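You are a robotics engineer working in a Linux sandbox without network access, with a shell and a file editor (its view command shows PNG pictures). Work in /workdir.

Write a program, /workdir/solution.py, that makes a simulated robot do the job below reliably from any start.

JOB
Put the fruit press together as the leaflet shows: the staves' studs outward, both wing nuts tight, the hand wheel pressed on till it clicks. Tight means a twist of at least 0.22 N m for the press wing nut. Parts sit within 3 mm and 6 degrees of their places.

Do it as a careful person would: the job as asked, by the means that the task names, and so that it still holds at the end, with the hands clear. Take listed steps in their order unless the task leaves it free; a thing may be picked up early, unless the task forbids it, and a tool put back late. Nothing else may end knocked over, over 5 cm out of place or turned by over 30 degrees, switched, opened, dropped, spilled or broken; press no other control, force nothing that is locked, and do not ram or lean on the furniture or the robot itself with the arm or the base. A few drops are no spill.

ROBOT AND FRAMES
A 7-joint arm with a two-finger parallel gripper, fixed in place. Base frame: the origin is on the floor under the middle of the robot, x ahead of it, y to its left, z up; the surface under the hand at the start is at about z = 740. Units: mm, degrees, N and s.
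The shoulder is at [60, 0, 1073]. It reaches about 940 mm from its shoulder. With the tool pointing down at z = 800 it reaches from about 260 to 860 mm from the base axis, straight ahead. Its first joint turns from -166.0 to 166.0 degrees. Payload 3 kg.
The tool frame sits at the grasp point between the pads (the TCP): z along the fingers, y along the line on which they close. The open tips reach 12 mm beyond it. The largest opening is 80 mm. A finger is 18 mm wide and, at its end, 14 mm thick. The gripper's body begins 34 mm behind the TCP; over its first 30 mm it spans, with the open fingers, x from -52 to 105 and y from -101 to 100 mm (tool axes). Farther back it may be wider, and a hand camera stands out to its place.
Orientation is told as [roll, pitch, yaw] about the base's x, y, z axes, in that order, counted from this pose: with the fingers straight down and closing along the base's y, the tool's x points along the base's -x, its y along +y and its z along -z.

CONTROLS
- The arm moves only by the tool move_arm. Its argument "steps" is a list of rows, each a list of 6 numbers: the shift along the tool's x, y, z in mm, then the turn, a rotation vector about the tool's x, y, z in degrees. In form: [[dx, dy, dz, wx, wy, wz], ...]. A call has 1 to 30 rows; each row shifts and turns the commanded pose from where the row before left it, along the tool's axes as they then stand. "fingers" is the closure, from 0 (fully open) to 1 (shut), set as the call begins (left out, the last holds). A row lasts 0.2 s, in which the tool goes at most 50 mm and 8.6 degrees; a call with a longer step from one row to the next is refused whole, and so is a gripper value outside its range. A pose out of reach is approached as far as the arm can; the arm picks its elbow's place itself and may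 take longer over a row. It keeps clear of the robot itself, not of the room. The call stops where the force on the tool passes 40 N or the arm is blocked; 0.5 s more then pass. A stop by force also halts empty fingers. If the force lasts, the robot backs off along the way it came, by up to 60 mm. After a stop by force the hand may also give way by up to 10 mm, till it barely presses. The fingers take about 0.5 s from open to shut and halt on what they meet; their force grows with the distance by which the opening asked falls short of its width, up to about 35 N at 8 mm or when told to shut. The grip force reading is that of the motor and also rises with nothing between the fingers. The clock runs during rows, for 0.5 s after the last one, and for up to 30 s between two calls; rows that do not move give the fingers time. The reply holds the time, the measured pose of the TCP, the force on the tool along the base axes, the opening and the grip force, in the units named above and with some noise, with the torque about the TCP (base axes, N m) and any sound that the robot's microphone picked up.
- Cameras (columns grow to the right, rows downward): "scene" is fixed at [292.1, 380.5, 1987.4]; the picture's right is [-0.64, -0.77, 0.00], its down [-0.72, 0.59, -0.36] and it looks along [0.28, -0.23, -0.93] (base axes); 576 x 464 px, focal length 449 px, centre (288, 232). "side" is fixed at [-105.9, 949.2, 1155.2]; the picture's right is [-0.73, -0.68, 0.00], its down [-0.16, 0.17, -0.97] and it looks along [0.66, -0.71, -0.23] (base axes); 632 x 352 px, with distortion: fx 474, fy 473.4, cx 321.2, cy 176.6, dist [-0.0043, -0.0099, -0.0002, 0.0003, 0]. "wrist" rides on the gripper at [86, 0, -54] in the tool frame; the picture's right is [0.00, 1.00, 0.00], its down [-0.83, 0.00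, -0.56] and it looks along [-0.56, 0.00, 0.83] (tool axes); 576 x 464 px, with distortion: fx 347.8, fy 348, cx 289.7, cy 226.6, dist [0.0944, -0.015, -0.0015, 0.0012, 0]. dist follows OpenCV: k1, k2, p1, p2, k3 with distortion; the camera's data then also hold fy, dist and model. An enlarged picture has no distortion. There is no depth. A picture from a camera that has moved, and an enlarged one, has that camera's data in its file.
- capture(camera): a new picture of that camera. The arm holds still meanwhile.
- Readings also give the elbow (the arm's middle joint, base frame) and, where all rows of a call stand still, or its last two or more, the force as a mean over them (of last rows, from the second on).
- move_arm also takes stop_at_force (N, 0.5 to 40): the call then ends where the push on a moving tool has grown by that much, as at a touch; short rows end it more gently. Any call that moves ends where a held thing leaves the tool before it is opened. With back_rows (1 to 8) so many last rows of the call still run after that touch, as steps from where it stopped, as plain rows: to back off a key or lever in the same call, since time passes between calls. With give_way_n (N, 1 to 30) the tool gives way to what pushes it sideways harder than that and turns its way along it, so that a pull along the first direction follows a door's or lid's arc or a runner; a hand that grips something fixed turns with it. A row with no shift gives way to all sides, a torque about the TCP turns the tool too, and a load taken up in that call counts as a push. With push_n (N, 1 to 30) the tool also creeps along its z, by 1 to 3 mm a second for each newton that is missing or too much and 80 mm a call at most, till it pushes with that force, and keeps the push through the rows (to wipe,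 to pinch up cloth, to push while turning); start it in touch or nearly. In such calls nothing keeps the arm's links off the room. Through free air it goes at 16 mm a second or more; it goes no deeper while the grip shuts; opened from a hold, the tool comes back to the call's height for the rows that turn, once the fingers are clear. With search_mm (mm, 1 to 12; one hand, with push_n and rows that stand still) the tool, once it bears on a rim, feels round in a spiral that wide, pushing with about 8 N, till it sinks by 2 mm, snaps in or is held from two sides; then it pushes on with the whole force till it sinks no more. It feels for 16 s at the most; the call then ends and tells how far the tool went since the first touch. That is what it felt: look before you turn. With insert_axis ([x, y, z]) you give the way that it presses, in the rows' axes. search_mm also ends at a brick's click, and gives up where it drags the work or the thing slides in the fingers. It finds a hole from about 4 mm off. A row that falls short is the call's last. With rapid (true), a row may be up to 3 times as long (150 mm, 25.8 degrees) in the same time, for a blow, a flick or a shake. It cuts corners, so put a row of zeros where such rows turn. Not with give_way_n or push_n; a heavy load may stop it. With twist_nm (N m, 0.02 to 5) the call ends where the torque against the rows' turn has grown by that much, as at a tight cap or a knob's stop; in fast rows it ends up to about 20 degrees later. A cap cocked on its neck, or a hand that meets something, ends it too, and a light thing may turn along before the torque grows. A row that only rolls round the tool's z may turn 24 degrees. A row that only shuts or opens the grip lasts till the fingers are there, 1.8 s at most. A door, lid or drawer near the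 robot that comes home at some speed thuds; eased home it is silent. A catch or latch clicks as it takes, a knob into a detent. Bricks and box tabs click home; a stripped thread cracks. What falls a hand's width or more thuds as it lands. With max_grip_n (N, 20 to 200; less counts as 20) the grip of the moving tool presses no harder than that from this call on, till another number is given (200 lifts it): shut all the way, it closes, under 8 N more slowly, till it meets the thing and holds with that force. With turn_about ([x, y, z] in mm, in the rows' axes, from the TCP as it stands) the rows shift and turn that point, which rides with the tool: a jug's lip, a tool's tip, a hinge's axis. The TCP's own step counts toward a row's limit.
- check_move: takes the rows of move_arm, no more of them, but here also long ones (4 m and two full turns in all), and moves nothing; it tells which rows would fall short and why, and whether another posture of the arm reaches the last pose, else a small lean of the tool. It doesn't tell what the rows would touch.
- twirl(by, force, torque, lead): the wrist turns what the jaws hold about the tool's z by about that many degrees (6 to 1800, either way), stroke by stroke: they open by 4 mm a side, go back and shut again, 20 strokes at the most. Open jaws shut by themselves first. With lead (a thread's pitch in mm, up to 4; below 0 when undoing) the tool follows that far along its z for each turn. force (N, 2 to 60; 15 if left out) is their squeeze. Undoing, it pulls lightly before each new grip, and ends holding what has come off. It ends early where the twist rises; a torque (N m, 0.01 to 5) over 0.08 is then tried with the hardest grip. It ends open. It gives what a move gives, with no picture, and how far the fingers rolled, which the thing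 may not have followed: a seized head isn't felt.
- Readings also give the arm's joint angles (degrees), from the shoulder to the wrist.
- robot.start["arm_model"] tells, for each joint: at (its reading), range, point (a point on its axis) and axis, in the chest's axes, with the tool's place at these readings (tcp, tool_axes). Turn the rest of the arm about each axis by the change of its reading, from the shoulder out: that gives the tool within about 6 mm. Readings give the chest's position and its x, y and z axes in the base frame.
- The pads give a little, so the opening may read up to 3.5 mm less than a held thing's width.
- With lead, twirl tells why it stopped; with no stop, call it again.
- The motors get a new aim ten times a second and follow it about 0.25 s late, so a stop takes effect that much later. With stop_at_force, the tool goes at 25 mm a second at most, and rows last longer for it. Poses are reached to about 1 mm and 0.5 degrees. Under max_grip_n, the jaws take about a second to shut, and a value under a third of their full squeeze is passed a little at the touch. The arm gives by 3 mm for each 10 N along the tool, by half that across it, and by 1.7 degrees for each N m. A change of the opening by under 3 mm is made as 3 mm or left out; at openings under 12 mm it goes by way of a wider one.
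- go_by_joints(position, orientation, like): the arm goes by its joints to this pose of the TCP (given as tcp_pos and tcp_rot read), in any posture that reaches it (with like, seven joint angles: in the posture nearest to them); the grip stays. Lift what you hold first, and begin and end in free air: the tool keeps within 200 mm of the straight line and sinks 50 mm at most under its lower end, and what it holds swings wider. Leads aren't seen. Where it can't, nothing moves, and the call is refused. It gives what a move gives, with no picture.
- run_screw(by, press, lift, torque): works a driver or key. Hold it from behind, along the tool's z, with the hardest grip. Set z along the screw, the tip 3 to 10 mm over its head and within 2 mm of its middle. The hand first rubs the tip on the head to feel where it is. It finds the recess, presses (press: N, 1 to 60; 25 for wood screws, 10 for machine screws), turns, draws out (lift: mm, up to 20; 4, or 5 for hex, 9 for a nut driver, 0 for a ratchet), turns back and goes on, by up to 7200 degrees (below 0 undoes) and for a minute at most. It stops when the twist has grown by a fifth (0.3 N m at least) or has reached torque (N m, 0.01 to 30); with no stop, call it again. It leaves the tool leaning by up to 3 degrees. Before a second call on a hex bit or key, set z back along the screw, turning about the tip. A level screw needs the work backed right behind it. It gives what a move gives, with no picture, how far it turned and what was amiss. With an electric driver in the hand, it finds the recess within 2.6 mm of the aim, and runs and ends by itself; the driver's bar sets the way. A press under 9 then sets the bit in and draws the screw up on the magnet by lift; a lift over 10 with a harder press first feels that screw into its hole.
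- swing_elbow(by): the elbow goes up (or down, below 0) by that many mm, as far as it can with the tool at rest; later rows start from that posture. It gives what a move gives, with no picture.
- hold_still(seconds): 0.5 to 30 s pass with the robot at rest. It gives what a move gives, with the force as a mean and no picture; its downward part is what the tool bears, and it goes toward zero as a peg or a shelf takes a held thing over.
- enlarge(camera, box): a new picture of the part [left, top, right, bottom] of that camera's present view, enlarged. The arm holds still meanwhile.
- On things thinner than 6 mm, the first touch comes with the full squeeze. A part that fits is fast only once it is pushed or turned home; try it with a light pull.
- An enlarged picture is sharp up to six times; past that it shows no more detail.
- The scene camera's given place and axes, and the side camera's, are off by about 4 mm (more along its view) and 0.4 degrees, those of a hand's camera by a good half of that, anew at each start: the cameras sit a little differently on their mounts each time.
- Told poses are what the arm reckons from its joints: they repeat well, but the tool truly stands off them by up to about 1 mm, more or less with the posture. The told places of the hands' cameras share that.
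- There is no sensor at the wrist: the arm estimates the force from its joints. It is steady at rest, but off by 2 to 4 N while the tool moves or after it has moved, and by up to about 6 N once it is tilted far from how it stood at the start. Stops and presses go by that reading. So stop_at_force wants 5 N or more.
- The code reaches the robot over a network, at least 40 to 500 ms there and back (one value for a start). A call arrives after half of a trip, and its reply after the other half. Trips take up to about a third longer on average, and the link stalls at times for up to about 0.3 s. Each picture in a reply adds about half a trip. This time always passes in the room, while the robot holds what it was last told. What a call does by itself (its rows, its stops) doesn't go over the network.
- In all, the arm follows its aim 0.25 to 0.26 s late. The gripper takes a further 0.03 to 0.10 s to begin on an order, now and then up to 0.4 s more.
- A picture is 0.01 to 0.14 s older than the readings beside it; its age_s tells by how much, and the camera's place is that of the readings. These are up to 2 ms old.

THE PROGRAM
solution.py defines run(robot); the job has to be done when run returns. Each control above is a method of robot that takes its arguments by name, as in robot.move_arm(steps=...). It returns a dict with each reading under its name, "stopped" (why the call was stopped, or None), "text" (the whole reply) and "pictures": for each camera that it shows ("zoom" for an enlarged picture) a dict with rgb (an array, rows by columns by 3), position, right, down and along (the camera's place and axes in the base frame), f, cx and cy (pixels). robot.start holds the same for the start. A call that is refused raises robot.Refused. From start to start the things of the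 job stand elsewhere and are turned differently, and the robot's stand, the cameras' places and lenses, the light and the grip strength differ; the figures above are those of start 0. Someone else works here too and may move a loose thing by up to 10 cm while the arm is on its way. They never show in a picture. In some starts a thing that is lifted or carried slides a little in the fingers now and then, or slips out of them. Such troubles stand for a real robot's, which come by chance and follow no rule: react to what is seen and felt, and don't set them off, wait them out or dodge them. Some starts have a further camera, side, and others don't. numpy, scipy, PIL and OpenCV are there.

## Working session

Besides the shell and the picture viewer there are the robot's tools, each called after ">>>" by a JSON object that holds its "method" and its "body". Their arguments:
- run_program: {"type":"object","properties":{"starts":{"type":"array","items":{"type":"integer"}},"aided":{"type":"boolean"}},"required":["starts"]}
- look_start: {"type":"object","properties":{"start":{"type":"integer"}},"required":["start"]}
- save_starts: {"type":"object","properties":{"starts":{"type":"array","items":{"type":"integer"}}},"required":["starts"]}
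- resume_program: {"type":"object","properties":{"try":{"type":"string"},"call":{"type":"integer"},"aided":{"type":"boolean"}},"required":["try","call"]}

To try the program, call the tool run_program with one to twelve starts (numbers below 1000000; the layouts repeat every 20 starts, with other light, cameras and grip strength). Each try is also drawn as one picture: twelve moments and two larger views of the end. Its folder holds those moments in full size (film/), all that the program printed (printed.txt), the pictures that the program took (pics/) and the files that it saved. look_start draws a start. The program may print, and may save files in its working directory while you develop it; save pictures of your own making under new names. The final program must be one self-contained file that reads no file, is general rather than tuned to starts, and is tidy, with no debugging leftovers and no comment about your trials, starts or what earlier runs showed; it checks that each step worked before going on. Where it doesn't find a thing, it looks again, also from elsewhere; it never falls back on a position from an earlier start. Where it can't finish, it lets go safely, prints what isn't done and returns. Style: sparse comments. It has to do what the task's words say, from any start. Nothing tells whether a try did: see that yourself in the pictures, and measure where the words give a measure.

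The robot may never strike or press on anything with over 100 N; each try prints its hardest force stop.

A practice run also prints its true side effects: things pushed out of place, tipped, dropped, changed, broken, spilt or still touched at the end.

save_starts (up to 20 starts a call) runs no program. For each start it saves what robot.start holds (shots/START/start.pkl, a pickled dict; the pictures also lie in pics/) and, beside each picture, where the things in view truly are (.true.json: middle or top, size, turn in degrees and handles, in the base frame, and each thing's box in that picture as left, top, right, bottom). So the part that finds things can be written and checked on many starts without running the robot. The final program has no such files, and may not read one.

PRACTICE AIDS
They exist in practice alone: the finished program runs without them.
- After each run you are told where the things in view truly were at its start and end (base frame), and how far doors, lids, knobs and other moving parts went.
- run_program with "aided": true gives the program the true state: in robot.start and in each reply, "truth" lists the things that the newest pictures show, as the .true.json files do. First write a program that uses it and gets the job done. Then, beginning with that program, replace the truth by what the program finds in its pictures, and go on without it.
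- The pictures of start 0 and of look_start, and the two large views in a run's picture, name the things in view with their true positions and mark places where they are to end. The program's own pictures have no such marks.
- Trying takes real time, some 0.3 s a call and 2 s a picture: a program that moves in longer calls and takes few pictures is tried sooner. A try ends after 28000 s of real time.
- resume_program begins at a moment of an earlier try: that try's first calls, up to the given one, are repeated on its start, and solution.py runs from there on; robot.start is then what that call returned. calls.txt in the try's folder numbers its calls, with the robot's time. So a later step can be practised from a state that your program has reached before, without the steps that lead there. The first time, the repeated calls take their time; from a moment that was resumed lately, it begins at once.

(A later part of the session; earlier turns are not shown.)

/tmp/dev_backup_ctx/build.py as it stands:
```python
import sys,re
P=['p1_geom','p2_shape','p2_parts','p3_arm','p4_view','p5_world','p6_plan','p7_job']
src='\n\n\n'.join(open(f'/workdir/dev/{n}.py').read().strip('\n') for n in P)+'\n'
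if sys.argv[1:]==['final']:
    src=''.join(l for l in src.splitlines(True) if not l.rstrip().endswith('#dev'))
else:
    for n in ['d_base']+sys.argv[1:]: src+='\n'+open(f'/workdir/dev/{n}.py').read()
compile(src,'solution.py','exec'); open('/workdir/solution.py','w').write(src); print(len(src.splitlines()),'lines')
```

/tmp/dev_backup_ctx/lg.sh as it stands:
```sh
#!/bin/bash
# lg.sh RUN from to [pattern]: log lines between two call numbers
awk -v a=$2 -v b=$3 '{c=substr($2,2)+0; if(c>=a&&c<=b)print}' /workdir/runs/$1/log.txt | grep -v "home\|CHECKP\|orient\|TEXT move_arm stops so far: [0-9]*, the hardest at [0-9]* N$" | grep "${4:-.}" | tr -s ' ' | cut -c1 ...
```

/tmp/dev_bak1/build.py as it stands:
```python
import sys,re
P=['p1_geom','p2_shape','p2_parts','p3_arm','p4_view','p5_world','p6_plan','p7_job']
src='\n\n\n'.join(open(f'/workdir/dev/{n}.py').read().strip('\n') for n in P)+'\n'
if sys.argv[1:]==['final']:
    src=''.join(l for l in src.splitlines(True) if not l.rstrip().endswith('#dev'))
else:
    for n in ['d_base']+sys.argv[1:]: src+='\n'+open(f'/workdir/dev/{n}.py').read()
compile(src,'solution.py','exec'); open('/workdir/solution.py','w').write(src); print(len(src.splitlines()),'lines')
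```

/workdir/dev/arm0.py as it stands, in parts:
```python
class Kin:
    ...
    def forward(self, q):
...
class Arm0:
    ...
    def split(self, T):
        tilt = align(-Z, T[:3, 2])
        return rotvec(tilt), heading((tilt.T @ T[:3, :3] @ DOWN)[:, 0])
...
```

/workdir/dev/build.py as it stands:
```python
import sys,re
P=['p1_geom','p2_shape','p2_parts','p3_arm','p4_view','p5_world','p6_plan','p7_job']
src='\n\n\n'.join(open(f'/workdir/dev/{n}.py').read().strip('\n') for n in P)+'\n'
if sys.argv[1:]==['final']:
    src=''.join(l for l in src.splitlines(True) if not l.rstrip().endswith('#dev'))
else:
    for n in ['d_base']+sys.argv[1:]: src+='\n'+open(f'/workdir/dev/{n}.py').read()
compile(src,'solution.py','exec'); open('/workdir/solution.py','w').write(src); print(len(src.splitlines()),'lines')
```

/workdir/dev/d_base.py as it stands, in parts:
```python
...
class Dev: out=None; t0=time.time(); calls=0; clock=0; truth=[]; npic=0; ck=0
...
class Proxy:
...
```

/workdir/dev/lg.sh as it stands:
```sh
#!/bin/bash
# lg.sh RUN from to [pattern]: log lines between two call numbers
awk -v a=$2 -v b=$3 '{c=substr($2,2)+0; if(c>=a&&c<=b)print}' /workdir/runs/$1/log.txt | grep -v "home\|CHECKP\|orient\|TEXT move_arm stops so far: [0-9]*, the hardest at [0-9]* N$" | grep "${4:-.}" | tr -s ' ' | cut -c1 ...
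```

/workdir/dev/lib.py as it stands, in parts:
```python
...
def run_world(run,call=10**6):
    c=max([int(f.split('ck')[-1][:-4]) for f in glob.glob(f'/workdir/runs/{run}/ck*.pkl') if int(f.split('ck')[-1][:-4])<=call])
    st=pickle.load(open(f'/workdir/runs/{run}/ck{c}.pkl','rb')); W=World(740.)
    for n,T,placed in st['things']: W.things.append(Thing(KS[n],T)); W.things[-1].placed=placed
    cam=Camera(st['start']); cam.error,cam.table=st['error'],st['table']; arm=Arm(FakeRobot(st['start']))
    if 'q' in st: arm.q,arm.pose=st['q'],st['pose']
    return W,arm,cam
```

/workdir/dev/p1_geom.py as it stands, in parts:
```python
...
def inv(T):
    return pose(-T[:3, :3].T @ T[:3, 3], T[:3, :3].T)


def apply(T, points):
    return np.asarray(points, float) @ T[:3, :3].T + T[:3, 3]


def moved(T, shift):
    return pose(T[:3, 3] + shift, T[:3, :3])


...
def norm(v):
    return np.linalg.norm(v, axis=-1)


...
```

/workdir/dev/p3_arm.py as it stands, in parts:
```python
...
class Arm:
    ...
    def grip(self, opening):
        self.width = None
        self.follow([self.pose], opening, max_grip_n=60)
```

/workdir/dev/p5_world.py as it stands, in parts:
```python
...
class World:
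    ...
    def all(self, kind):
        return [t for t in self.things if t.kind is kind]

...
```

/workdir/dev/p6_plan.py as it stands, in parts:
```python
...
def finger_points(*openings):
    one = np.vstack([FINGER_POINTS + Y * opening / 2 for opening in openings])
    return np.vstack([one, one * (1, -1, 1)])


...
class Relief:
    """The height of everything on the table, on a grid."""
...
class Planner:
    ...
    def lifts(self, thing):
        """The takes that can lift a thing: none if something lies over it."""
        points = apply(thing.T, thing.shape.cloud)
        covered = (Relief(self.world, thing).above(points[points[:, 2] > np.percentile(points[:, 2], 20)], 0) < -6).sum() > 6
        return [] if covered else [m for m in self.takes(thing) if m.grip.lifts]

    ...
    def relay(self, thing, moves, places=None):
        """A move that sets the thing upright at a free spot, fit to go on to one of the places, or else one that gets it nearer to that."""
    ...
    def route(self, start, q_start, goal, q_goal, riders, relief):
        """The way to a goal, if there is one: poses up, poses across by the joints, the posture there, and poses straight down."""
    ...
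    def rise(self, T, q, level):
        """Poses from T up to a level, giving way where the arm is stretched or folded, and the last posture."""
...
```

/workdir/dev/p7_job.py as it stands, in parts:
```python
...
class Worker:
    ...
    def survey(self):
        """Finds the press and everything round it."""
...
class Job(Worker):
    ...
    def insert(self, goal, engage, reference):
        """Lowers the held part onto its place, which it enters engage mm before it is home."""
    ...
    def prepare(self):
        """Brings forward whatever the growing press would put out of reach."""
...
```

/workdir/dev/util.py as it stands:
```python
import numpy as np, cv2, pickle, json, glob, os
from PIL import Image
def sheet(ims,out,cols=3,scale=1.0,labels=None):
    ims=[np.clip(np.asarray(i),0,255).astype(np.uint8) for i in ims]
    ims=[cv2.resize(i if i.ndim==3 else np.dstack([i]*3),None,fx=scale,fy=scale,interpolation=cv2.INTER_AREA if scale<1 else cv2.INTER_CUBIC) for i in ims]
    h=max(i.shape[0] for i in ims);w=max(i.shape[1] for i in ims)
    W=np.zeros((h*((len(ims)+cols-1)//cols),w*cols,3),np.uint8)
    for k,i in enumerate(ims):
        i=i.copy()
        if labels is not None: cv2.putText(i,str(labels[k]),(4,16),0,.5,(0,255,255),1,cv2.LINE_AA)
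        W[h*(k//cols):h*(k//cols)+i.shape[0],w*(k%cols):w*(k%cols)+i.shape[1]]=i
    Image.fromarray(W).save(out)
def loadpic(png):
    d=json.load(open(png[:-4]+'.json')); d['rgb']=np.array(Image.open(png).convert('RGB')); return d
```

```bash
cd /workdir; cat > dev/heldstat.py <<'E'
import sys,re,glob,numpy as np
np.set_printoptions(precision=1,suppress=True,linewidth=200)
vec=lambda s:[np.array(v.split(),float) for v in re.findall(r'\[([^\]]*)\]',s)]
n=0
for run in sys.argv[1:]:
  for f in sorted(glob.glob(f'/workdir/runs/{run}*/log.txt')):
    L=open(f).read().split('\n'); fresh=False
    for i,l in enumerate(L):
        if 'gripped' in l: fresh=True; g=l.split('gripped ')[1].split()[1]
        if ' in hand ' in l and fresh and 'truth' in L[i+1]:
            fresh=False; n+=1; d,r=vec(l); e=vec(L[i+1])[0]; a,b=map(float,L[i+1].split('tilt ')[1].split()[0].split('/'))
            if np.linalg.norm(d)>3.3 or abs(r).max()>2.6 or np.linalg.norm(e)>3.3 or abs(a-b)>2.6: print(f.split('/')[-2][4:],g,re.sub(' +',' ',l.split(' ',1)[1].replace('in hand ','')),'err',e,a,b)
print(n)
E
python3 dev/heldstat.py 029 032
```

```text
start7 36 c308 p63 stave 0.77 [ 0.2 -0.5 0.8] [ 0.3 -0.2 -0.1] err [ 2.2 -2.1  1.6] 0.1 0.0
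start7 36 c342 p69 stave 0.65 [-1.6 -0.3 0.2] [0.5 1.8 0.1] err [ 1.4 -2.2 -0.1] 88.1 91.0
start0 36 c35 p14 stave 0.79 [-1.6 -0.7 2.4] [0.7 3.7 0. ] err [-1.7 -1.1  0.5] 86.0 86.0
start0 9 c245 p57 stave 0.78 [ 0.2 -0.5 2.1] [ 0.4 0.4 -1. ] err [-1.1 -2.2  3. ] 0.3 1.0
start0 9 c347 p75 stave 0.79 [ 0.4 -0.4 0.3] [ 0.2 2.1 -1.1] err [-0.9 -0.5  4.5] 2.2 0.0
start0 9 c520 p104 stave 0.68 [ 0.7 -0.4 0.9] [-0.3 0.9 -1.2] err [-0.3 -1.7  4.8] 0.8 1.0
start1 7.60 c441 p87 hoop 0.47 [-0.2 0.1 -0.1] [ 0. -0.6 -0. ] err [-0.5  0.9 10. ] 1.3 5.0
start1 24.60 c884 p133 hand wheel 0.04 [-0.2 -0. -0.4] [-0. -0.2 -0. ] err [ 312.3 -334.   254.8] 0.7 0.0
start10 36 c304 p64 stave 0.63 [-3.7 -0.1 -0.1] [ 0.1 -0. -0. ] err [-1.1  1.1  2. ] 0.4 1.0
start10 36 c402 p85 stave 0.17 [ 0.4 -0.1 2. ] [ 0.1 0. -0.4] err [1.1 1.4 5.8] 0.1 1.0
start2 16.85 c114 p36 ring 0.57 [0.1 0.4 4.8] [ 0.9 -1.5 -0.1] err [1.5 1.  1.8] 1.6 2.0
start2 36 c359 p80 stave 0.71 [-0.1 0.3 0.8] [ 0.1 -2.5 -0.2] err [1.1 2.3 2.1] 2.8 2.0
start3 36 c352 p70 stave 0.31 [-1.3 0. -1. ] [-0.1 -0. 0.1] err [3.  2.  1.1] 89.5 90.0
start5 9 c133 p31 yoke 0.52 [-1.3 -0.1 -2.2] [0.5 2.6 0.7] err [-0.  -0.2  0.8] 3.1 0.0
start5 36 c278 p57 stave 0.67 [-0.7 -0.4 1.9] [0.6 0. 0.8] err [-2.4  2.4  1.9] 0.2 0.0
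start5 43 c599 p115 wing nut 0.60 [-0.2 -0.2 1.1] [-0.7 -0. 1.1] err [1.  0.8 0.2] 22.0 25.0
start6 36 c199 p42 stave 0.77 [-1.5 -0.3 2.8] [ 0.2 -3.3 -0.1] err [0.7 2.2 0.2] 87.0 86.0
start8 36 c391 p80 stave 0.74 [-1.6 0.1 -0.2] [ 0.1 3.9 -0.7] err [ 0.2 -0.5 -0.2] 94.0 91.0
start8 9 c563 p109 yoke 0.59 [-1.2 0.1 -1.7] [-0.2 2.9 -0. ] err [0.5 0.7 2.3] 2.6 0.0
start9 36 c152 p32 stave 0.34 [ 1.7 -0.2 3.6] [ 0.3 0. -0.1] err [-0.   2.   0.5] 89.9 90.0
304
```

```bash
cd /workdir; sed -n '1,/^def fit/p' dev/p4_view.py
```

```text
# ---------------------------------------------------------------- pictures

# Bounds on brightness, red over green and green over blue, as logarithms against the table's colour.
TINTS = {
    "wood": ((-0.9, 0.06, 0.16), (1, 0.235, 0.48)),
    "brown": ((-1.6, 0.2, 0.06), (0.15, 0.42, 0.36)),
    "brass": ((-1.5, -0.05, 0.5), (1, 0.4, 3)),
    "red": ((-2, 0.42, -0.3), (1, 3, 0.3)),
    "black": ((-4, -0.15, -0.25), (-0.5, 0.1, 0.03)),
    "paper": ((0.25, -0.1, -0.12), (2, 0.08, 0.12)),
    "wicker": ((-2, 0.08, 0.26), (0.05, 0.4, 1.2)),
}


def shades(rgb):
    rgb = np.float32(rgb)
    burnt = np.clip((rgb - 240) / 12, 0, 1) * np.float32((30, 10, 0))
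    r, g, b = np.moveaxis(np.log(rgb + burnt + 4), -1, 0)
    return np.stack([(r + g + b) / 3, r - g, g - b], axis=-1)


def table_shade(pictures):
    """The commonest colour."""
    found = np.vstack([shades(p[::6, ::6]).reshape(-1, 3) for p in pictures])
    middle = np.median(found, axis=0)
    for reach in (0.1, 0.05, 0.03, 0.03):
        miss = norm(found[:, 1:] - middle[1:])
        middle = np.median(found[miss <= max(reach, np.percentile(miss, 5))], axis=0)
    return middle


class Camera:
    """What the pictures of a camera share: the error of its told place, and the table's shade."""

    def __init__(self, start, name="wrist"):
        picture = start["pictures"][name]
        self.mount = inv(tool_pose(start)) @ told_pose(picture)
        self.error = np.eye(4)
        self.table = table_shade([picture["rgb"]])
        self.plain = View(self, start["opening"], picture)

    def tinted(self, rgb, tint):
        low, high = np.float32(TINTS[tint]) + self.table
        found, pale = shades(rgb), np.clip((np.float32(rgb[..., :1]) - 205) / 30, 0, 1) * np.float32((0, 0.1, 0.07))
        return np.clip(np.minimum(found - low + pale, high - found) / np.float32((0.25, 0.05, 0.06)) + 0.5, 0, 1).prod(-1)


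def told_pose(picture):
    axes = np.column_stack([picture[k] for k in ("right", "down", "along")])
    return pose(picture["position"], Rotation.from_matrix(axes).as_matrix())


class View:
    """An undistorted picture."""

    def __init__(self, camera, opening, picture):
        self.camera, self.told = camera, told_pose(picture)
        self.tool = self.told @ inv(camera.mount)
        self.fingers = [Solid(apply(self.tool, f * (1.1, 1, 1) + (0, 0, 0.5))) for f in hand(opening)[:2]]
        self.f, self.middle = picture["f"], np.array([picture["cx"], picture["cy"]]) - 0.5
        self.rgb = np.ascontiguousarray(picture["rgb"], np.uint8)
        self.size = np.array(self.rgb.shape[1::-1])
        if picture.get("dist") is not None:
            lens = np.array([[self.f, 0, self.middle[0]], [0, picture["fy"], self.middle[1]], [0, 0, 1]])
            self.f *= max(1.0, 1 + picture["dist"][0] * 0.85 * (norm(self.size) / 2 / self.f) ** 2)
            ideal = np.array([[self.f, 0, self.middle[0]], [0, self.f, self.middle[1]], [0, 0, 1]])
            maps = cv2.initUndistortRectifyMap(lens, np.array(picture["dist"], float), None, ideal, self.rgb.shape[1::-1], cv2.CV_32FC1)
            self.rgb = cv2.remap(self.rgb, *maps, cv2.INTER_CUBIC, borderMode=cv2.BORDER_REPLICATE)

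    @property
    def pose(self):
        return self.told @ self.camera.error

    @property
    def eye(self):
        return self.pose[:3, 3]

    def project(self, points):
        c = apply(inv(self.pose), points)
        return self.f * c[..., :2] / np.maximum(c[..., 2:], 1) + self.middle, c[..., 2]

    def shows(self, points, border=3):
        uv, depth = self.project(points)
        ok = ((uv > border) & (uv < self.size - 1 - border)).all(-1) & (depth > 20)
        for finger in self.fingers:
            ok[ok] = ~finger.hides(points[ok], self.eye)
        return ok

    def outline(self, shape, T, others=()):
        """The indices and pixels of a shape's edge points that show."""
        index = np.flatnonzero(self.shows(apply(T, shape.points)))
        index = np.intersect1d(index, shape.seen(T, self.eye)) if len(index) else index
        points = apply(T, shape.points[index])
        keep = norm(np.cross(unit(points - self.eye), shape.tangents[index] @ T[:3, :3].T)) > 0.25
        for other, place in others:
            keep[keep] = ~other.hides(place, points[keep], self.eye)
        return index[keep], self.project(points[keep])[0]

    def edges(self, uv, normal, reach, tint, coloured):
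        """Offsets in pixels and clearness of the four best edges across each point."""
        scale = float(np.clip(2.0 ** np.round(np.log2(reach / 8)), 1, 8))
        s = np.arange(-reach - 3 * scale, reach + 3.1 * scale, 0.5 * scale)
        beside = np.array([-1.5, 0, 1.5])[:, None, None] * scale * (normal[:, ::-1] * (1, -1))[:, None, None]
        at = (uv[:, None, None] + beside + s[:, None] * normal[:, None, None]).reshape(-1, len(s), 2)
        low = np.clip(at.min((0, 1)) - 3 * scale, 0, self.size - 2).astype(int)
        high = np.maximum(at.max((0, 1)) + 3 * scale, low + 2).astype(int)
        soft = cv2.GaussianBlur(np.sqrt(np.float32(self.rgb[low[1]:high[1], low[0]:high[0]]) + 12) * 20, (0, 0), 0.7 * scale)
        strip = cv2.remap(soft, np.float32(at - low), None, cv2.INTER_LINEAR, borderMode=cv2.BORDER_REPLICATE).reshape(len(uv), 3, len(s), 3)
        mean = strip.mean(1)
        across = norm(mean[:, 5:-3] - mean[:, 3:-5])
        along = norm(strip[:, 2, 5:-5] - strip[:, 0, 5:-5]) / 3
        before, here, after = across[:, :-2], across[:, 1:-1], across[:, 2:]
        strength = np.where((here > before) & (here >= after), np.maximum(here - 1.5 * along, 0), 0)
        offset = s[5:-5] + 0.25 * scale * (before - after) / np.minimum(before - 2 * here + after, -1e-6)
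        own = np.ones_like(strength)
        if coloured.any():
            inner = self.camera.tinted((mean[coloured, :-8] / 20) ** 2 - 12, tint)
            own[coloured] = 0.15 + 0.85 * np.maximum(inner[:, :-2], inner[:, 2:])
        best = np.argsort(-strength * own, axis=1)[:, :4]
        offset, strength, own = (np.take_along_axis(a, best, 1) for a in (offset, strength, own))
        lead = np.sqrt(strength * own / ((strength * own).max(1, keepdims=True) + 1e-6))
        return offset, np.clip((strength - 1.5) / 4, 0, 1) * lead * own

    def evidence(self, shape, T, others, reach):
        """Edge points with their outward directions, the edges found beside them (mm), their clearness and mm per pixel."""
        index, uv = self.outline(shape, T, others)
        if len(index) < 4:
            return None
        points, R = apply(T, shape.points[index]), T[:3, :3]
        out = unit(np.cross(points - self.eye, shape.tangents[index] @ R.T))
        out[((shape.n1[index] + shape.n2[index]) @ R.T * out).sum(1) < 0] *= -1
        run = unit(self.project(points + 0.1 * shape.tangents[index] @ R.T)[0] - uv)[:, ::-1] * (1, -1)
        rate = ((self.project(points + 0.1 * out)[0] - uv) * run).sum(1) * 10
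        pixel = 1 / np.abs(rate)
        offset, clear = self.edges(uv, run * np.sign(rate)[:, None], max(3, 1.5 * reach / pixel.mean()), shape.tint, shape.coloured[index])
        return points, out, offset * pixel[:, None], clear, pixel

    def mask(self, bodies, margin):
        """0 where convex bodies, given by their corners, show, else 1."""
        clear = np.ones(self.rgb.shape[:2], np.float32)
        for corners in bodies:
            uv, depth = self.project(corners)
            if depth.min() > 20:
                cv2.fillConvexPoly(clear, cv2.convexHull(np.int32(uv.round())), 0)
        return cv2.erode(clear, np.ones((2 * margin + 1,) * 2))

    def features(self, tint, blur, known):
        """Per pixel: the edge's doubled heading as a vector, the tint, and whether the fingers leave it free."""
        soft = cv2.GaussianBlur(np.sqrt(np.float32(self.rgb) + 12) * 20, (0, 0), 0.8)
        gx, gy = np.gradient(soft, axis=(1, 0))
        edge = ((gx - 1j * gy) ** 2).sum(-1)
        edge *= np.exp(2j * np.radians(heading(self.pose[:3, 0]))) / (np.abs(edge) + 25)
        colour = self.camera.tinted(self.rgb, tint) if tint else edge.real * 0
        layers = np.dstack([np.dstack([edge.real, edge.imag, colour]) * self.mask(known, 1)[..., None], np.ones_like(colour)])
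        return cv2.GaussianBlur(np.float32(layers * self.mask([f.corners for f in self.fingers], 7)[..., None]), (0, 0), blur)


def twist(x):
    return pose(x[:3], rot(x[3:]))


def levers(frame, points, directions):
    """How far a small shift and turn (degrees) in a frame moves points along directions."""
    return np.hstack([directions @ frame[:3, :3], np.radians(np.cross(points - frame[:3, 3], directions)) @ frame[:3, :3]])


def fit(shape, T, views, doubt, reaches, others=(), frame=None, calibrate=False):
```

```bash
cd /workdir; cat > dev/d_x.py <<'E'
def main(robot):
    print(robot.start['text'][:900])
    d=robot.capture(camera='scene'); cv2.imwrite('sc.png',d['pictures']['scene']['rgb'][...,::-1])
E
python3 dev/build.py d_x
```

```text
1806 lines
```

>>> {"method": "resume_program", "body": {"try": "032_start0", "call": 41}}

```text
start 0: the program ran to its end; ended at 107 s after 1 calls; force stops 1, the hardest at 40 N; side effects: none; picture: runs/033_start0/film.png
truly, at the start (base frame, mm): stave ring middle [495.0, -81.0, 751.0], turned 162.0 degrees; basket stave middle [549.0, 504.0, 750.0], turned 173.0 degrees; basket stave middle [685.0, 609.0, 746.0], turned -154.0 degrees; basket stave middle [585.0, 426.0, 770.0], turned 102.0 degrees; basket stave middle [527.0, 342.0, 749.0], turned -59.0 degrees; basket stave middle [679.0, 274.0, 798.0], turned 30.0 degrees; basket stave middle [824.0, 187.0, 750.0], turned -58.0 degrees; basket stave middle [504.0, 122.0, 746.0], turned 173.0 degrees; basket stave middle [428.0, 316.0, 746.0], turned -25.0 degrees; basket hoop middle [774.0, -138.0, 749.0], turned 165.0 degrees; press yoke middle [812.0, 383.0, 789.0], turned -91.0 degrees; post sleeve middle [715.0, 435.0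, 810.0], turned -90.0 degrees; post sleeve middle [715.0, 335.0, 810.0], turned -90.0 degrees; press wing nut middle [572.0, -377.0, 749.0], turned 149.0 degrees; press wing nut middle [537.0, -300.0, 749.0], turned 32.0 degrees; hand wheel middle [805.0, -337.0, 755.0], turned 32.0 degrees
truly, at the end (base frame, mm): stave ring middle [495.0, -81.0, 751.0], turned 162.0 degrees; basket stave middle [549.0, 504.0, 750.0], turned 173.0 degrees; basket stave middle [685.0, 609.0, 746.0], turned -154.0 degrees; basket stave middle [585.0, 426.0, 770.0], turned 102.0 degrees; basket stave middle [527.0, 342.0, 749.0], turned -59.0 degrees; basket stave middle [679.0, 274.0, 798.0], turned 30.0 degrees; basket stave middle [391.0, -379.0, 746.0], turned -45.0 degrees; basket stave middle [504.0, 122.0, 746.0], turned 173.0 degrees; basket stave middle [428.0, 316.0, 746.0], turned -25.0 degrees; basket hoop middle [774.0, -138.0, 749.0], turned 165.0 degrees; press yoke middle [812.0, 383.0, 789.0], turned -91.0 degrees; post sleeve middle [715.0, 435.0, 810.0], turned -90.0 degrees; post sleeve middle [715.0, 335.0, 810.0], turned -90.0 degrees; press wing nut middle [572.0, -377.0, 749.0], turned 149.0 degrees; press wing nut middle [537.0, -300.0, 749.0], turned 32.0 degrees; hand wheel middle [805.0, -337.0, 755.0], turned 32.0 degrees
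clock: 106.2
tcp_pos: [679.2, -48.4, 957.1]
tcp_rot: [-5.7, 2.3, 147.1]
force: [-4.0, -7.6, 0.2]
wrist_torque: [-0.13, -0.12, 0.11]
opening: 35.8
gripper_force: 0.0
joint angles: [-4.8, 17.7, -0.5, 113.9, 5.9, 43.9, -156.5]
elbow: [234.0, -15.0, 1349.0]
chest position: [-0.0, -0.2, 1073.1]
chest axes: [[1.0, 0.0003, 0.0001], [-0.0003, 1.0, 0.0003], [-0.0001, -0.0003, 1.0]]
stops so far: 1, the hardest at 40 N
stopped: the force on the tool passed its limit at 40 N (the readings are from after the stop); the commanded pose is now the measured one
```

View /workdir/runs/033_start0/film.png

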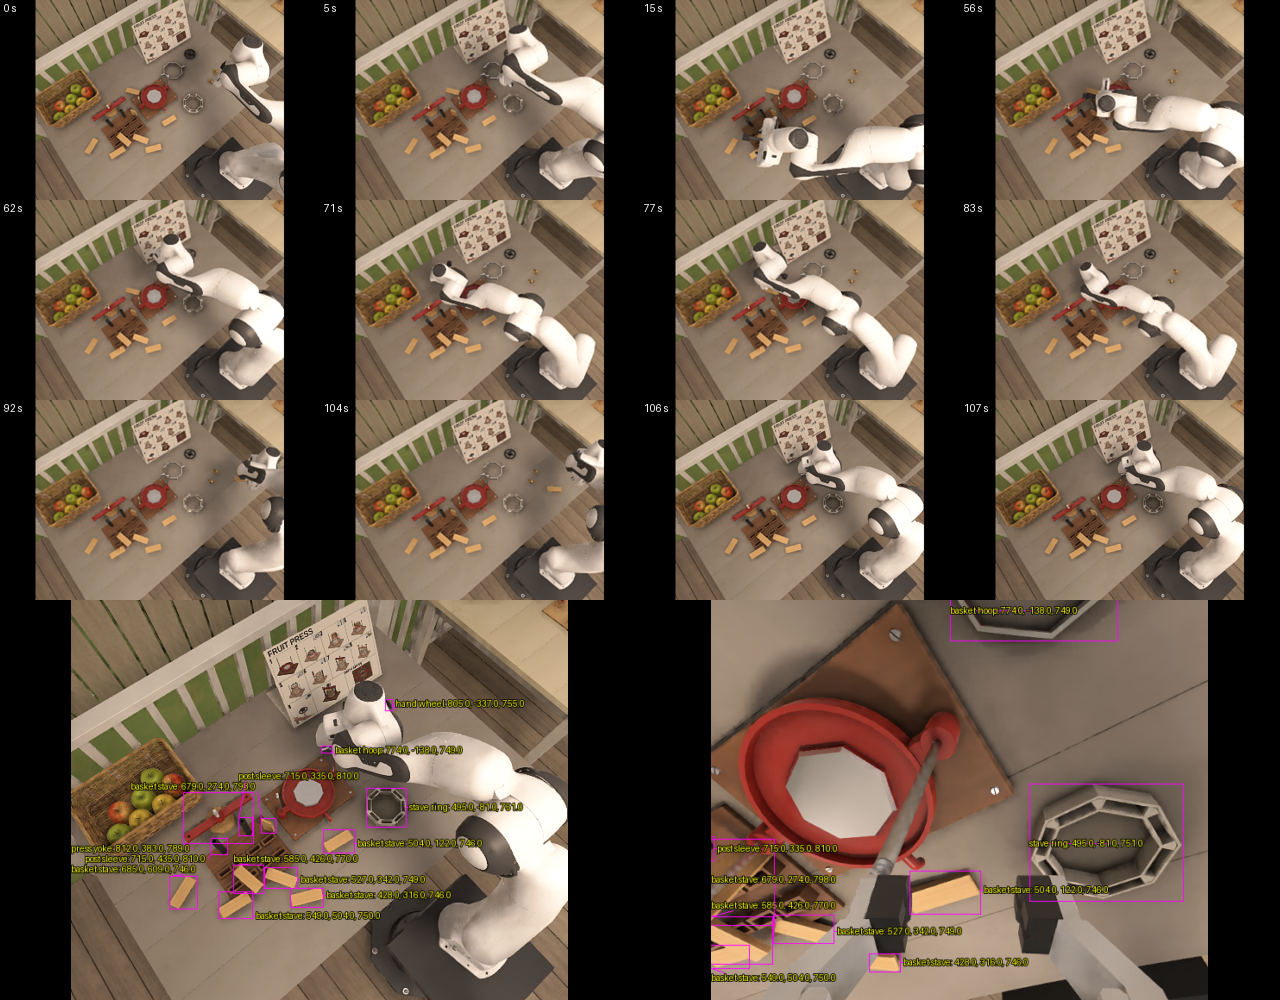

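```bash
cd /workdir; cat > dev/d_x.py <<'E'
def main(robot):
    p=Proxy(robot); job=Job(p); arm=job.arm; J=arm.jump
    def jump(T,q):
        q0=arm.q.copy(); r=J(T,q)
        if arm.reply['stopped']:
            print('from',q0,'to',q,'at',arm.q,'share',100*(arm.q-q0)/(q-q0)); print('z',arm.kin.forward(np.linspace(q0,q,11))[0][:,:3,3].T); raise SystemExit
        if Dev.calls>45: raise SystemExit
        return r
    arm.jump=jump
    try: job.survey(); job.prepare()
    except SystemExit: pass
E
python3 dev/build.py d_x
```

```text
1814 lines
```

>>> {"method": "run_program", "body": {"starts": [0], "aided": true}}

```text
start 0: the program ran to its end; ended at 109 s after 41 calls; force stops 1, the hardest at 43 N; side effects: none; picture: runs/034_start0/film.png
truly, at the start (base frame, mm): stave ring middle [495.0, -81.0, 751.0], turned 162.0 degrees; basket stave middle [549.0, 504.0, 750.0], turned 173.0 degrees; basket stave middle [685.0, 609.0, 746.0], turned -154.0 degrees; basket stave middle [585.0, 426.0, 770.0], turned 102.0 degrees; basket stave middle [527.0, 342.0, 749.0], turned -59.0 degrees; basket stave middle [679.0, 274.0, 798.0], turned 30.0 degrees; basket stave middle [824.0, 187.0, 750.0], turned -58.0 degrees; basket stave middle [504.0, 122.0, 746.0], turned 173.0 degrees; basket stave middle [428.0, 316.0, 746.0], turned -25.0 degrees; basket hoop middle [774.0, -138.0, 749.0], turned 165.0 degrees; press yoke middle [812.0, 383.0, 789.0], turned -91.0 degrees; post sleeve middle [715.0, 435.0, 810.0], turned -90.0 degrees; post sleeve middle [715.0, 335.0, 810.0], turned -90.0 degrees; press wing nut middle [572.0, -377.0, 749.0], turned 149.0 degrees; press wing nut middle [537.0, -300.0, 749.0], turned 32.0 degrees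; hand wheel middle [805.0, -337.0, 755.0], turned 32.0 degrees
truly, at the end (base frame, mm): stave ring middle [495.0, -81.0, 751.0], turned 162.0 degrees; basket stave middle [549.0, 504.0, 750.0], turned 173.0 degrees; basket stave middle [685.0, 609.0, 746.0], turned -154.0 degrees; basket stave middle [585.0, 426.0, 770.0], turned 102.0 degrees; basket stave middle [527.0, 342.0, 749.0], turned -59.0 degrees; basket stave middle [679.0, 274.0, 798.0], turned 30.0 degrees; basket stave middle [389.0, -379.0, 746.0], turned -45.0 degrees; basket stave middle [504.0, 122.0, 746.0], turned 173.0 degrees; basket stave middle [428.0, 316.0, 746.0], turned -25.0 degrees; basket hoop middle [774.0, -138.0, 749.0], turned 165.0 degrees; press yoke middle [812.0, 383.0, 789.0], turned -91.0 degrees; post sleeve middle [715.0, 435.0, 810.0], turned -90.0 degrees; post sleeve middle [715.0, 335.0, 810.0], turned -90.0 degrees; press wing nut middle [572.0, -377.0, 749.0], turned 149.0 degrees; press wing nut middle [537.0, -300.0, 749.0], turned 32.0 degrees; hand wheel middle [805.0, -337.0, 755.0], turned 32.0 degrees
from [-36.5   3.7 -15.8 134.3   0.9  43.3 -98.5] to [  44.2   46.6   -0.1   80.1    1.5   19.1 -181.9] at [  -1.3   20.1   -4.   116.5    4.6   39.3 -155.8] share [ 43.6  38.2  75.1  32.9 615.   16.5  68.7]
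z [[ 368.2  459.7  549.   630.5  699.2  750.4  780.4  786.8  768.2  724.7  657.6]
 [-399.6 -370.4 -319.4 -247.  -154.9  -46.3   74.7  203.2  333.9  461.2  579.9]
 [ 945.3  949.7  952.9  954.8  955.7  955.5  954.4  952.6  950.4  947.8  945.1]]
```

```bash
cd /workdir; cat > /tmp/q2.py <<'E'
import sys; sys.path.insert(0,'/workdir/dev')
from lib import *
W,arm,cam=run_world('032_start6',200); P=Planner(W,arm); k=arm.kin; print(k.low,k.high)
t=min(W.all(stave),key=lambda t:norm(t.centre-(730.8,283.5,750)))
o=min(W.all(stave),key=lambda t:norm(t.centre-(712,478,750))); W.things.remove(o)
for m in P.lifts(t):
  if norm(m.grip.G[:3,3]-(0,-10.4,84.3))<0.3:
    print('cost',m.cost,m.q)
    for up in (22,25,50):
        path,q=P.rise(moved(m.tool,Z*up),m.q,1050); print(up,np.array([T[:3,3] for T in path]).round().tolist(),q)
    rel=Relief(W,t); mv=P.relay(t,[m]); 
    riders=np.vstack([finger_points(35)[::3],apply(inv(m.grip.G),t.shape.sparse)])
    for up in (22,25,28,50): print(up,bool(P.route(moved(m.tool,Z*up),m.q,moved(mv.goal@m.grip.G,Z*20),mv.goal_q,riders,rel)),end=' ')
E
python3 /tmp/q2.py; N=40 W=150 dev/lg.sh 032_start9 40 90 | grep "DRAG\|LOST\|dragged\|pressed\|lower\|refit\|MOVE"| head -30
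```

```text
[-164.  -99. -164.    6. -164.  -33. -209.] [164.  99. 164. 174. 164. 179. 119.]
cost 3.1214267309928863 [ 23.95  73.88  -0.01  42.99  -1.71  72.01 -13.71]
22 [[758.0, 304.0, 785.0], [758.0, 304.0, 820.0], [758.0, 304.0, 855.0], [758.0, 304.0, 890.0], [758.0, 304.0, 925.0], [758.0, 304.0, 960.0], [747.0, 300.0, 995.0], [747.0, 300.0, 1030.0], [736.0, 295.0, 1050.0]] [ 24.01  49.06   0.04  45.71  -1.66  94.1  -14.26]
25 [[758.0, 304.0, 788.0], [758.0, 304.0, 823.0], [758.0, 304.0, 858.0], [758.0, 304.0, 893.0], [758.0, 304.0, 928.0], [758.0, 304.0, 963.0], [747.0, 300.0, 998.0], [747.0, 300.0, 1033.0], [736.0, 295.0, 1050.0]] [ 24.01  49.05   0.04  45.72  -1.67  94.1  -14.26]
50 [[758.0, 304.0, 813.0], [758.0, 304.0, 848.0], [758.0, 304.0, 883.0], [758.0, 304.0, 918.0], [758.0, 304.0, 953.0], [747.0, 300.0, 988.0], [747.0, 300.0, 1023.0], [736.0, 295.0, 1050.0]] [ 24.01  49.06   0.04  45.71  -1.66  94.11 -14.26]
22 True 25 True 28 True 50 True 109 c44 p15 refit stave 0.68 [ 0.5 -0.4 1. ] 1.73
112 c46 p16 refit stave 0.79 [ 0.8 0.5 -0.1] 1.44
112 c46 p16 DRAG stave [728.3 309.3 748.7] 25.4 to [745.6 319.3 748.7] 0.00 [-0. -0.2 -1. ] False
127 c51 p16 lower 5.95 [0.2 1.1 1.8] True
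128 c52 p16 pressed [-1.4 0.1 6.4]
129 c53 p16 dragged [16.6 9.2 1.1] [-3.3 -3.6 9.2]
139 c58 p17 refit stave 0.83 [-0.9 -5.4 0.6] 6.61
139 c58 p17 DRAG stave [552.4 469.9 756.1] -1.0 to [446.1 498.4 756.1] 0.00 [-0.1 0.2 -1. ] False
158 c63 p17 lower 5.26 [0.6 1.6 2.6] True
159 c64 p17 pressed [0. 1.3 5.1]
165 c65 p17 dragged [-104.9 28.6 -3.4] [0.6 2.2 0.3]
170 c68 p18 refit stave 0.02 [ 1. -0.3 0. ] 1.40
170 c68 p18 LOST stave [447.5 498.5 752.7]
173 c72 p20 DRAG stave [744. 313. 750.1] 19.5 to [770. 328. 750.1] 0.00 [-0. -0.2 -1. ] False
190 c76 p20 lower 4.70 [-0.5 -1.8 1.5] True
191 c77 p20 pressed [-1.6 -2.4 4.8]
193 c78 p20 dragged [25.8 14.9 -0.1] [-2.7 -2.1 7.2]
200 c82 p21 refit stave 0.05 [-0.7 -0.3 0. ] 0.12
200 c82 p21 LOST stave [769.8 327.9 750. ]
212 c88 p24 refit stave 0.72 [-0.1 -0.3 -1.8] 1.69
212 c88 p24 DRAG stave [762.3 332.4 748.1] 23.1 to [782.3 332.4 748.1] 0.00 [-0. -0.2 -1. ] False
```

```bash
cd /workdir; for r in 10 8; do awk '/STEP yoke/{f=1} /STEP wing nut 1/{f=0} f' runs/032_start$r/log.txt | grep "MOVE\|in hand\|truth\|target\|lower\|IN\|BLOCK\|seated" | tr -s ' ' | cut -d' ' -f2,4- | cut -c1-130 | sed 's/truth yoke//; s/in hand yoke//; s/target press/T/' | head -42 | paste -sd'|' | sed 's/| *c[0-9]* / | /g'; echo; done
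```

```text
c509  err [1.5 0.6 0.4] tilt 0.1/0 yaw 0.4 | MOVE yoke [815.5 487.6 789.4] cost 6.1 w 9 G [ 0. 0.5 97.5] [ 0. -0.6 -0.8] z [ 0.6 0.1 -0.8] -> [691. 200.8 890.7] [0. 0. 1. |  err [1.6 0.7 0.4] tilt 0.1/0 yaw 0.4 |  0.68 [-2.4 -0. -0.3] [ 0.2 -0.2 -0. ] |  err [2. 0.5 0.1] tilt 0.3/0 yaw -0.2 | T 0.53 [ 0.1 -0. -0.1] [-0. 0. 0.1] | lower 29.66 [-0.5 -1.1 0.3] True |  0.64 [-0.4 0.1 0.3] [ 0.1 -0.5 0.3] |  err [ 1.3 0.9 -1.3] tilt 0.5/1 yaw 0.1 | T 0.52 [ 0.2 0.1 -0. ] [-0. 0. -0.1] | lower 31.19 [-0.5 -0.1 -1.7] True |  0.62 [0.1 0. 0.2] [-0. -0.2 -0. ] |  err [ 1.3 1.2 -0.9] tilt 0.6/1 yaw 0.1 | T 0.53 [ 0.3 0.2 -0. ] [ 0. -0. -0.] | lower 31.14 [-0.9 1.4 -1.4] True |  0.62 [-0.1 -0. 0.1] [-0.1 -0.1 -0.1] |  err [ 1.7 1.3 -1.3] tilt 0.2/0 yaw -0.4 | T 0.50 [ 0.1 -0.1 -0. ] [-0. 0. -0.] | lower 0.28 [ 0. 2.3 -4.7] False | IN yoke [-0.7 -0.6 -0.7] | seated yoke 0.60 [ 1. -0.3 -1. ] 0.09  |  err [ 1.1 0.8 -0. ] tilt 0.1/0 yaw 0.0 | CHECKPOINT 543

c497  err [0.3 0.3 0.4] tilt 0.1/0 yaw 0.4 | MOVE yoke [914.3 78.3 789.4] cost 6.1 w 9 G [ 2.4 0. 96.9] [ 0.3 0. -0.9] z [ 0.3 0.2 -0.9] -> [690.1 -0.1 890.7] [0. 0. 1.] |  err [0.9 0.5 0.4] tilt 0.2/0 yaw 0.4 |  0.55 [ 0.6 -0. -1.1] [-0.1 1.4 -0.3] |  err [ 0.9 -0.8 1.1] tilt 1.6/0 yaw 0.4 | T 0.00 [0. 0. 0.] [0. 0. 0.] | lower 11.51 [ 0.4 1.5 -4.2] True | lower 11.51 [-0.3 1.2 -4.1] True |  0.55 [ 0.5 -0. -0.5] [-0.2 1. -0. ] |  err [ 0.8 -0.9 1.4] tilt 0.9/0 yaw 0.0 | T 0.00 [0. 0. 0.] [0. 0. 0.] | lower 11.85 [ 1. -0.4 -5.9] True | lower 11.85 [ 0.6 0. -5.7] True |  0.54 [ 0.5 -0. -0.2] [0. 0.9 0.1] |  err [ 0.9 -1.6 2. ] tilt 1.1/1 yaw -0.1 | T 0.00 [0. 0. 0.] [0. 0. 0.] | lower 33.88 [ 2. -0.3 -6.5] True |  0.52 [ 0.1 -0. 0. ] [0.1 0.4 0.1] |  err [ 0.8 -1.1 1.8] tilt 0.3/0 yaw -0.1 | T 0.00 [0. 0. 0.] [0. 0. 0.]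 | lower 11.82 [ 0. -2.4 -5. ] True | lower 11.72 [-0.6 -2. -4.8] True |  0.54 [ 0.1 -0. 0.1] [-0. 1.2 -0.2] |  err [ 0.6 -1.6 1.1] tilt 1.0/0 yaw 0.1 | T 0.00 [0. 0. 0.] [0. 0. 0.] | lower 33.54 [ 0.5 -0.3 -4.4] True |  0.53 [-0.4 -0. 0.4] [0.1 0.8 0.3] |  err [ 0.9 -1.4 1. ] tilt 0.4/0 yaw -0.2 | T 0.00 [0. 0. 0.] [0. 0. 0.] | lower 11.78 [ 0.1 0. -3.4] True | lower 10.88 [ 0. -0.9 -5.4] True | BLOCKED the yoke doesn't go in |  0.57 [ 0.7 0.2 -0.4] [-0.1 0. 0.1] |  err [-1.2 -0.9 1.8] tilt 0.2/0 yaw 0.1 | lower 3.12 [ 0.6 0.1 -5.8] True | MOVE yoke [ 390.6 -378.8 789.3] cost 2.4 w 9 G [ 0. 0. 94.5] [ 0. 0. -1.] z [ 0. 0. -1.] -> [690.1 -0.1 890.7] [0. 0. 1.] |  err [-0. 1.5 0.4] tilt 0.1/0 yaw -0.3 |  0.59 [-1.2 0.1 -1.7] [-0.2 2.9 -0. ] |  err [0.5 0.7 2.3] tilt 2.6/0 yaw -0.1 | T 0.69 [-1. 0.4 -0. ] [ 0. 0. -0.] | lower 31.35 [ 1.3 -2.1 -4.5] True |  0.60 [ 0.4 0. -0.2] [ 0.5 0.1 -0.2]
```

```bash
cd /workdir; ls runs/033_start0/pics | wc -l; ls runs/034_start0/pics | head -12 | paste -sd' '; ls runs/034_start0/pics | wc -l; cat dev/ed.py
```

```text
2
000_scene.json 000_scene.png 000_side.json 000_side.png 000_wrist.json 000_wrist.png 002_wrist.json 002_wrist.png 005_wrist.json 005_wrist.png 007_wrist.json 007_wrist.png
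34
def edit(f,*pairs):
    p=f'/workdir/dev/{f}.py'; s=open(p).read()
    for a,b in pairs:
        if isinstance(a,tuple):
            i=s.index(a[0]); a=s[i:s.index(a[1],i) if a[1] else None]
        assert a in s,a
        s=s.replace(a,b)
    open(p,'w').write(s)
```

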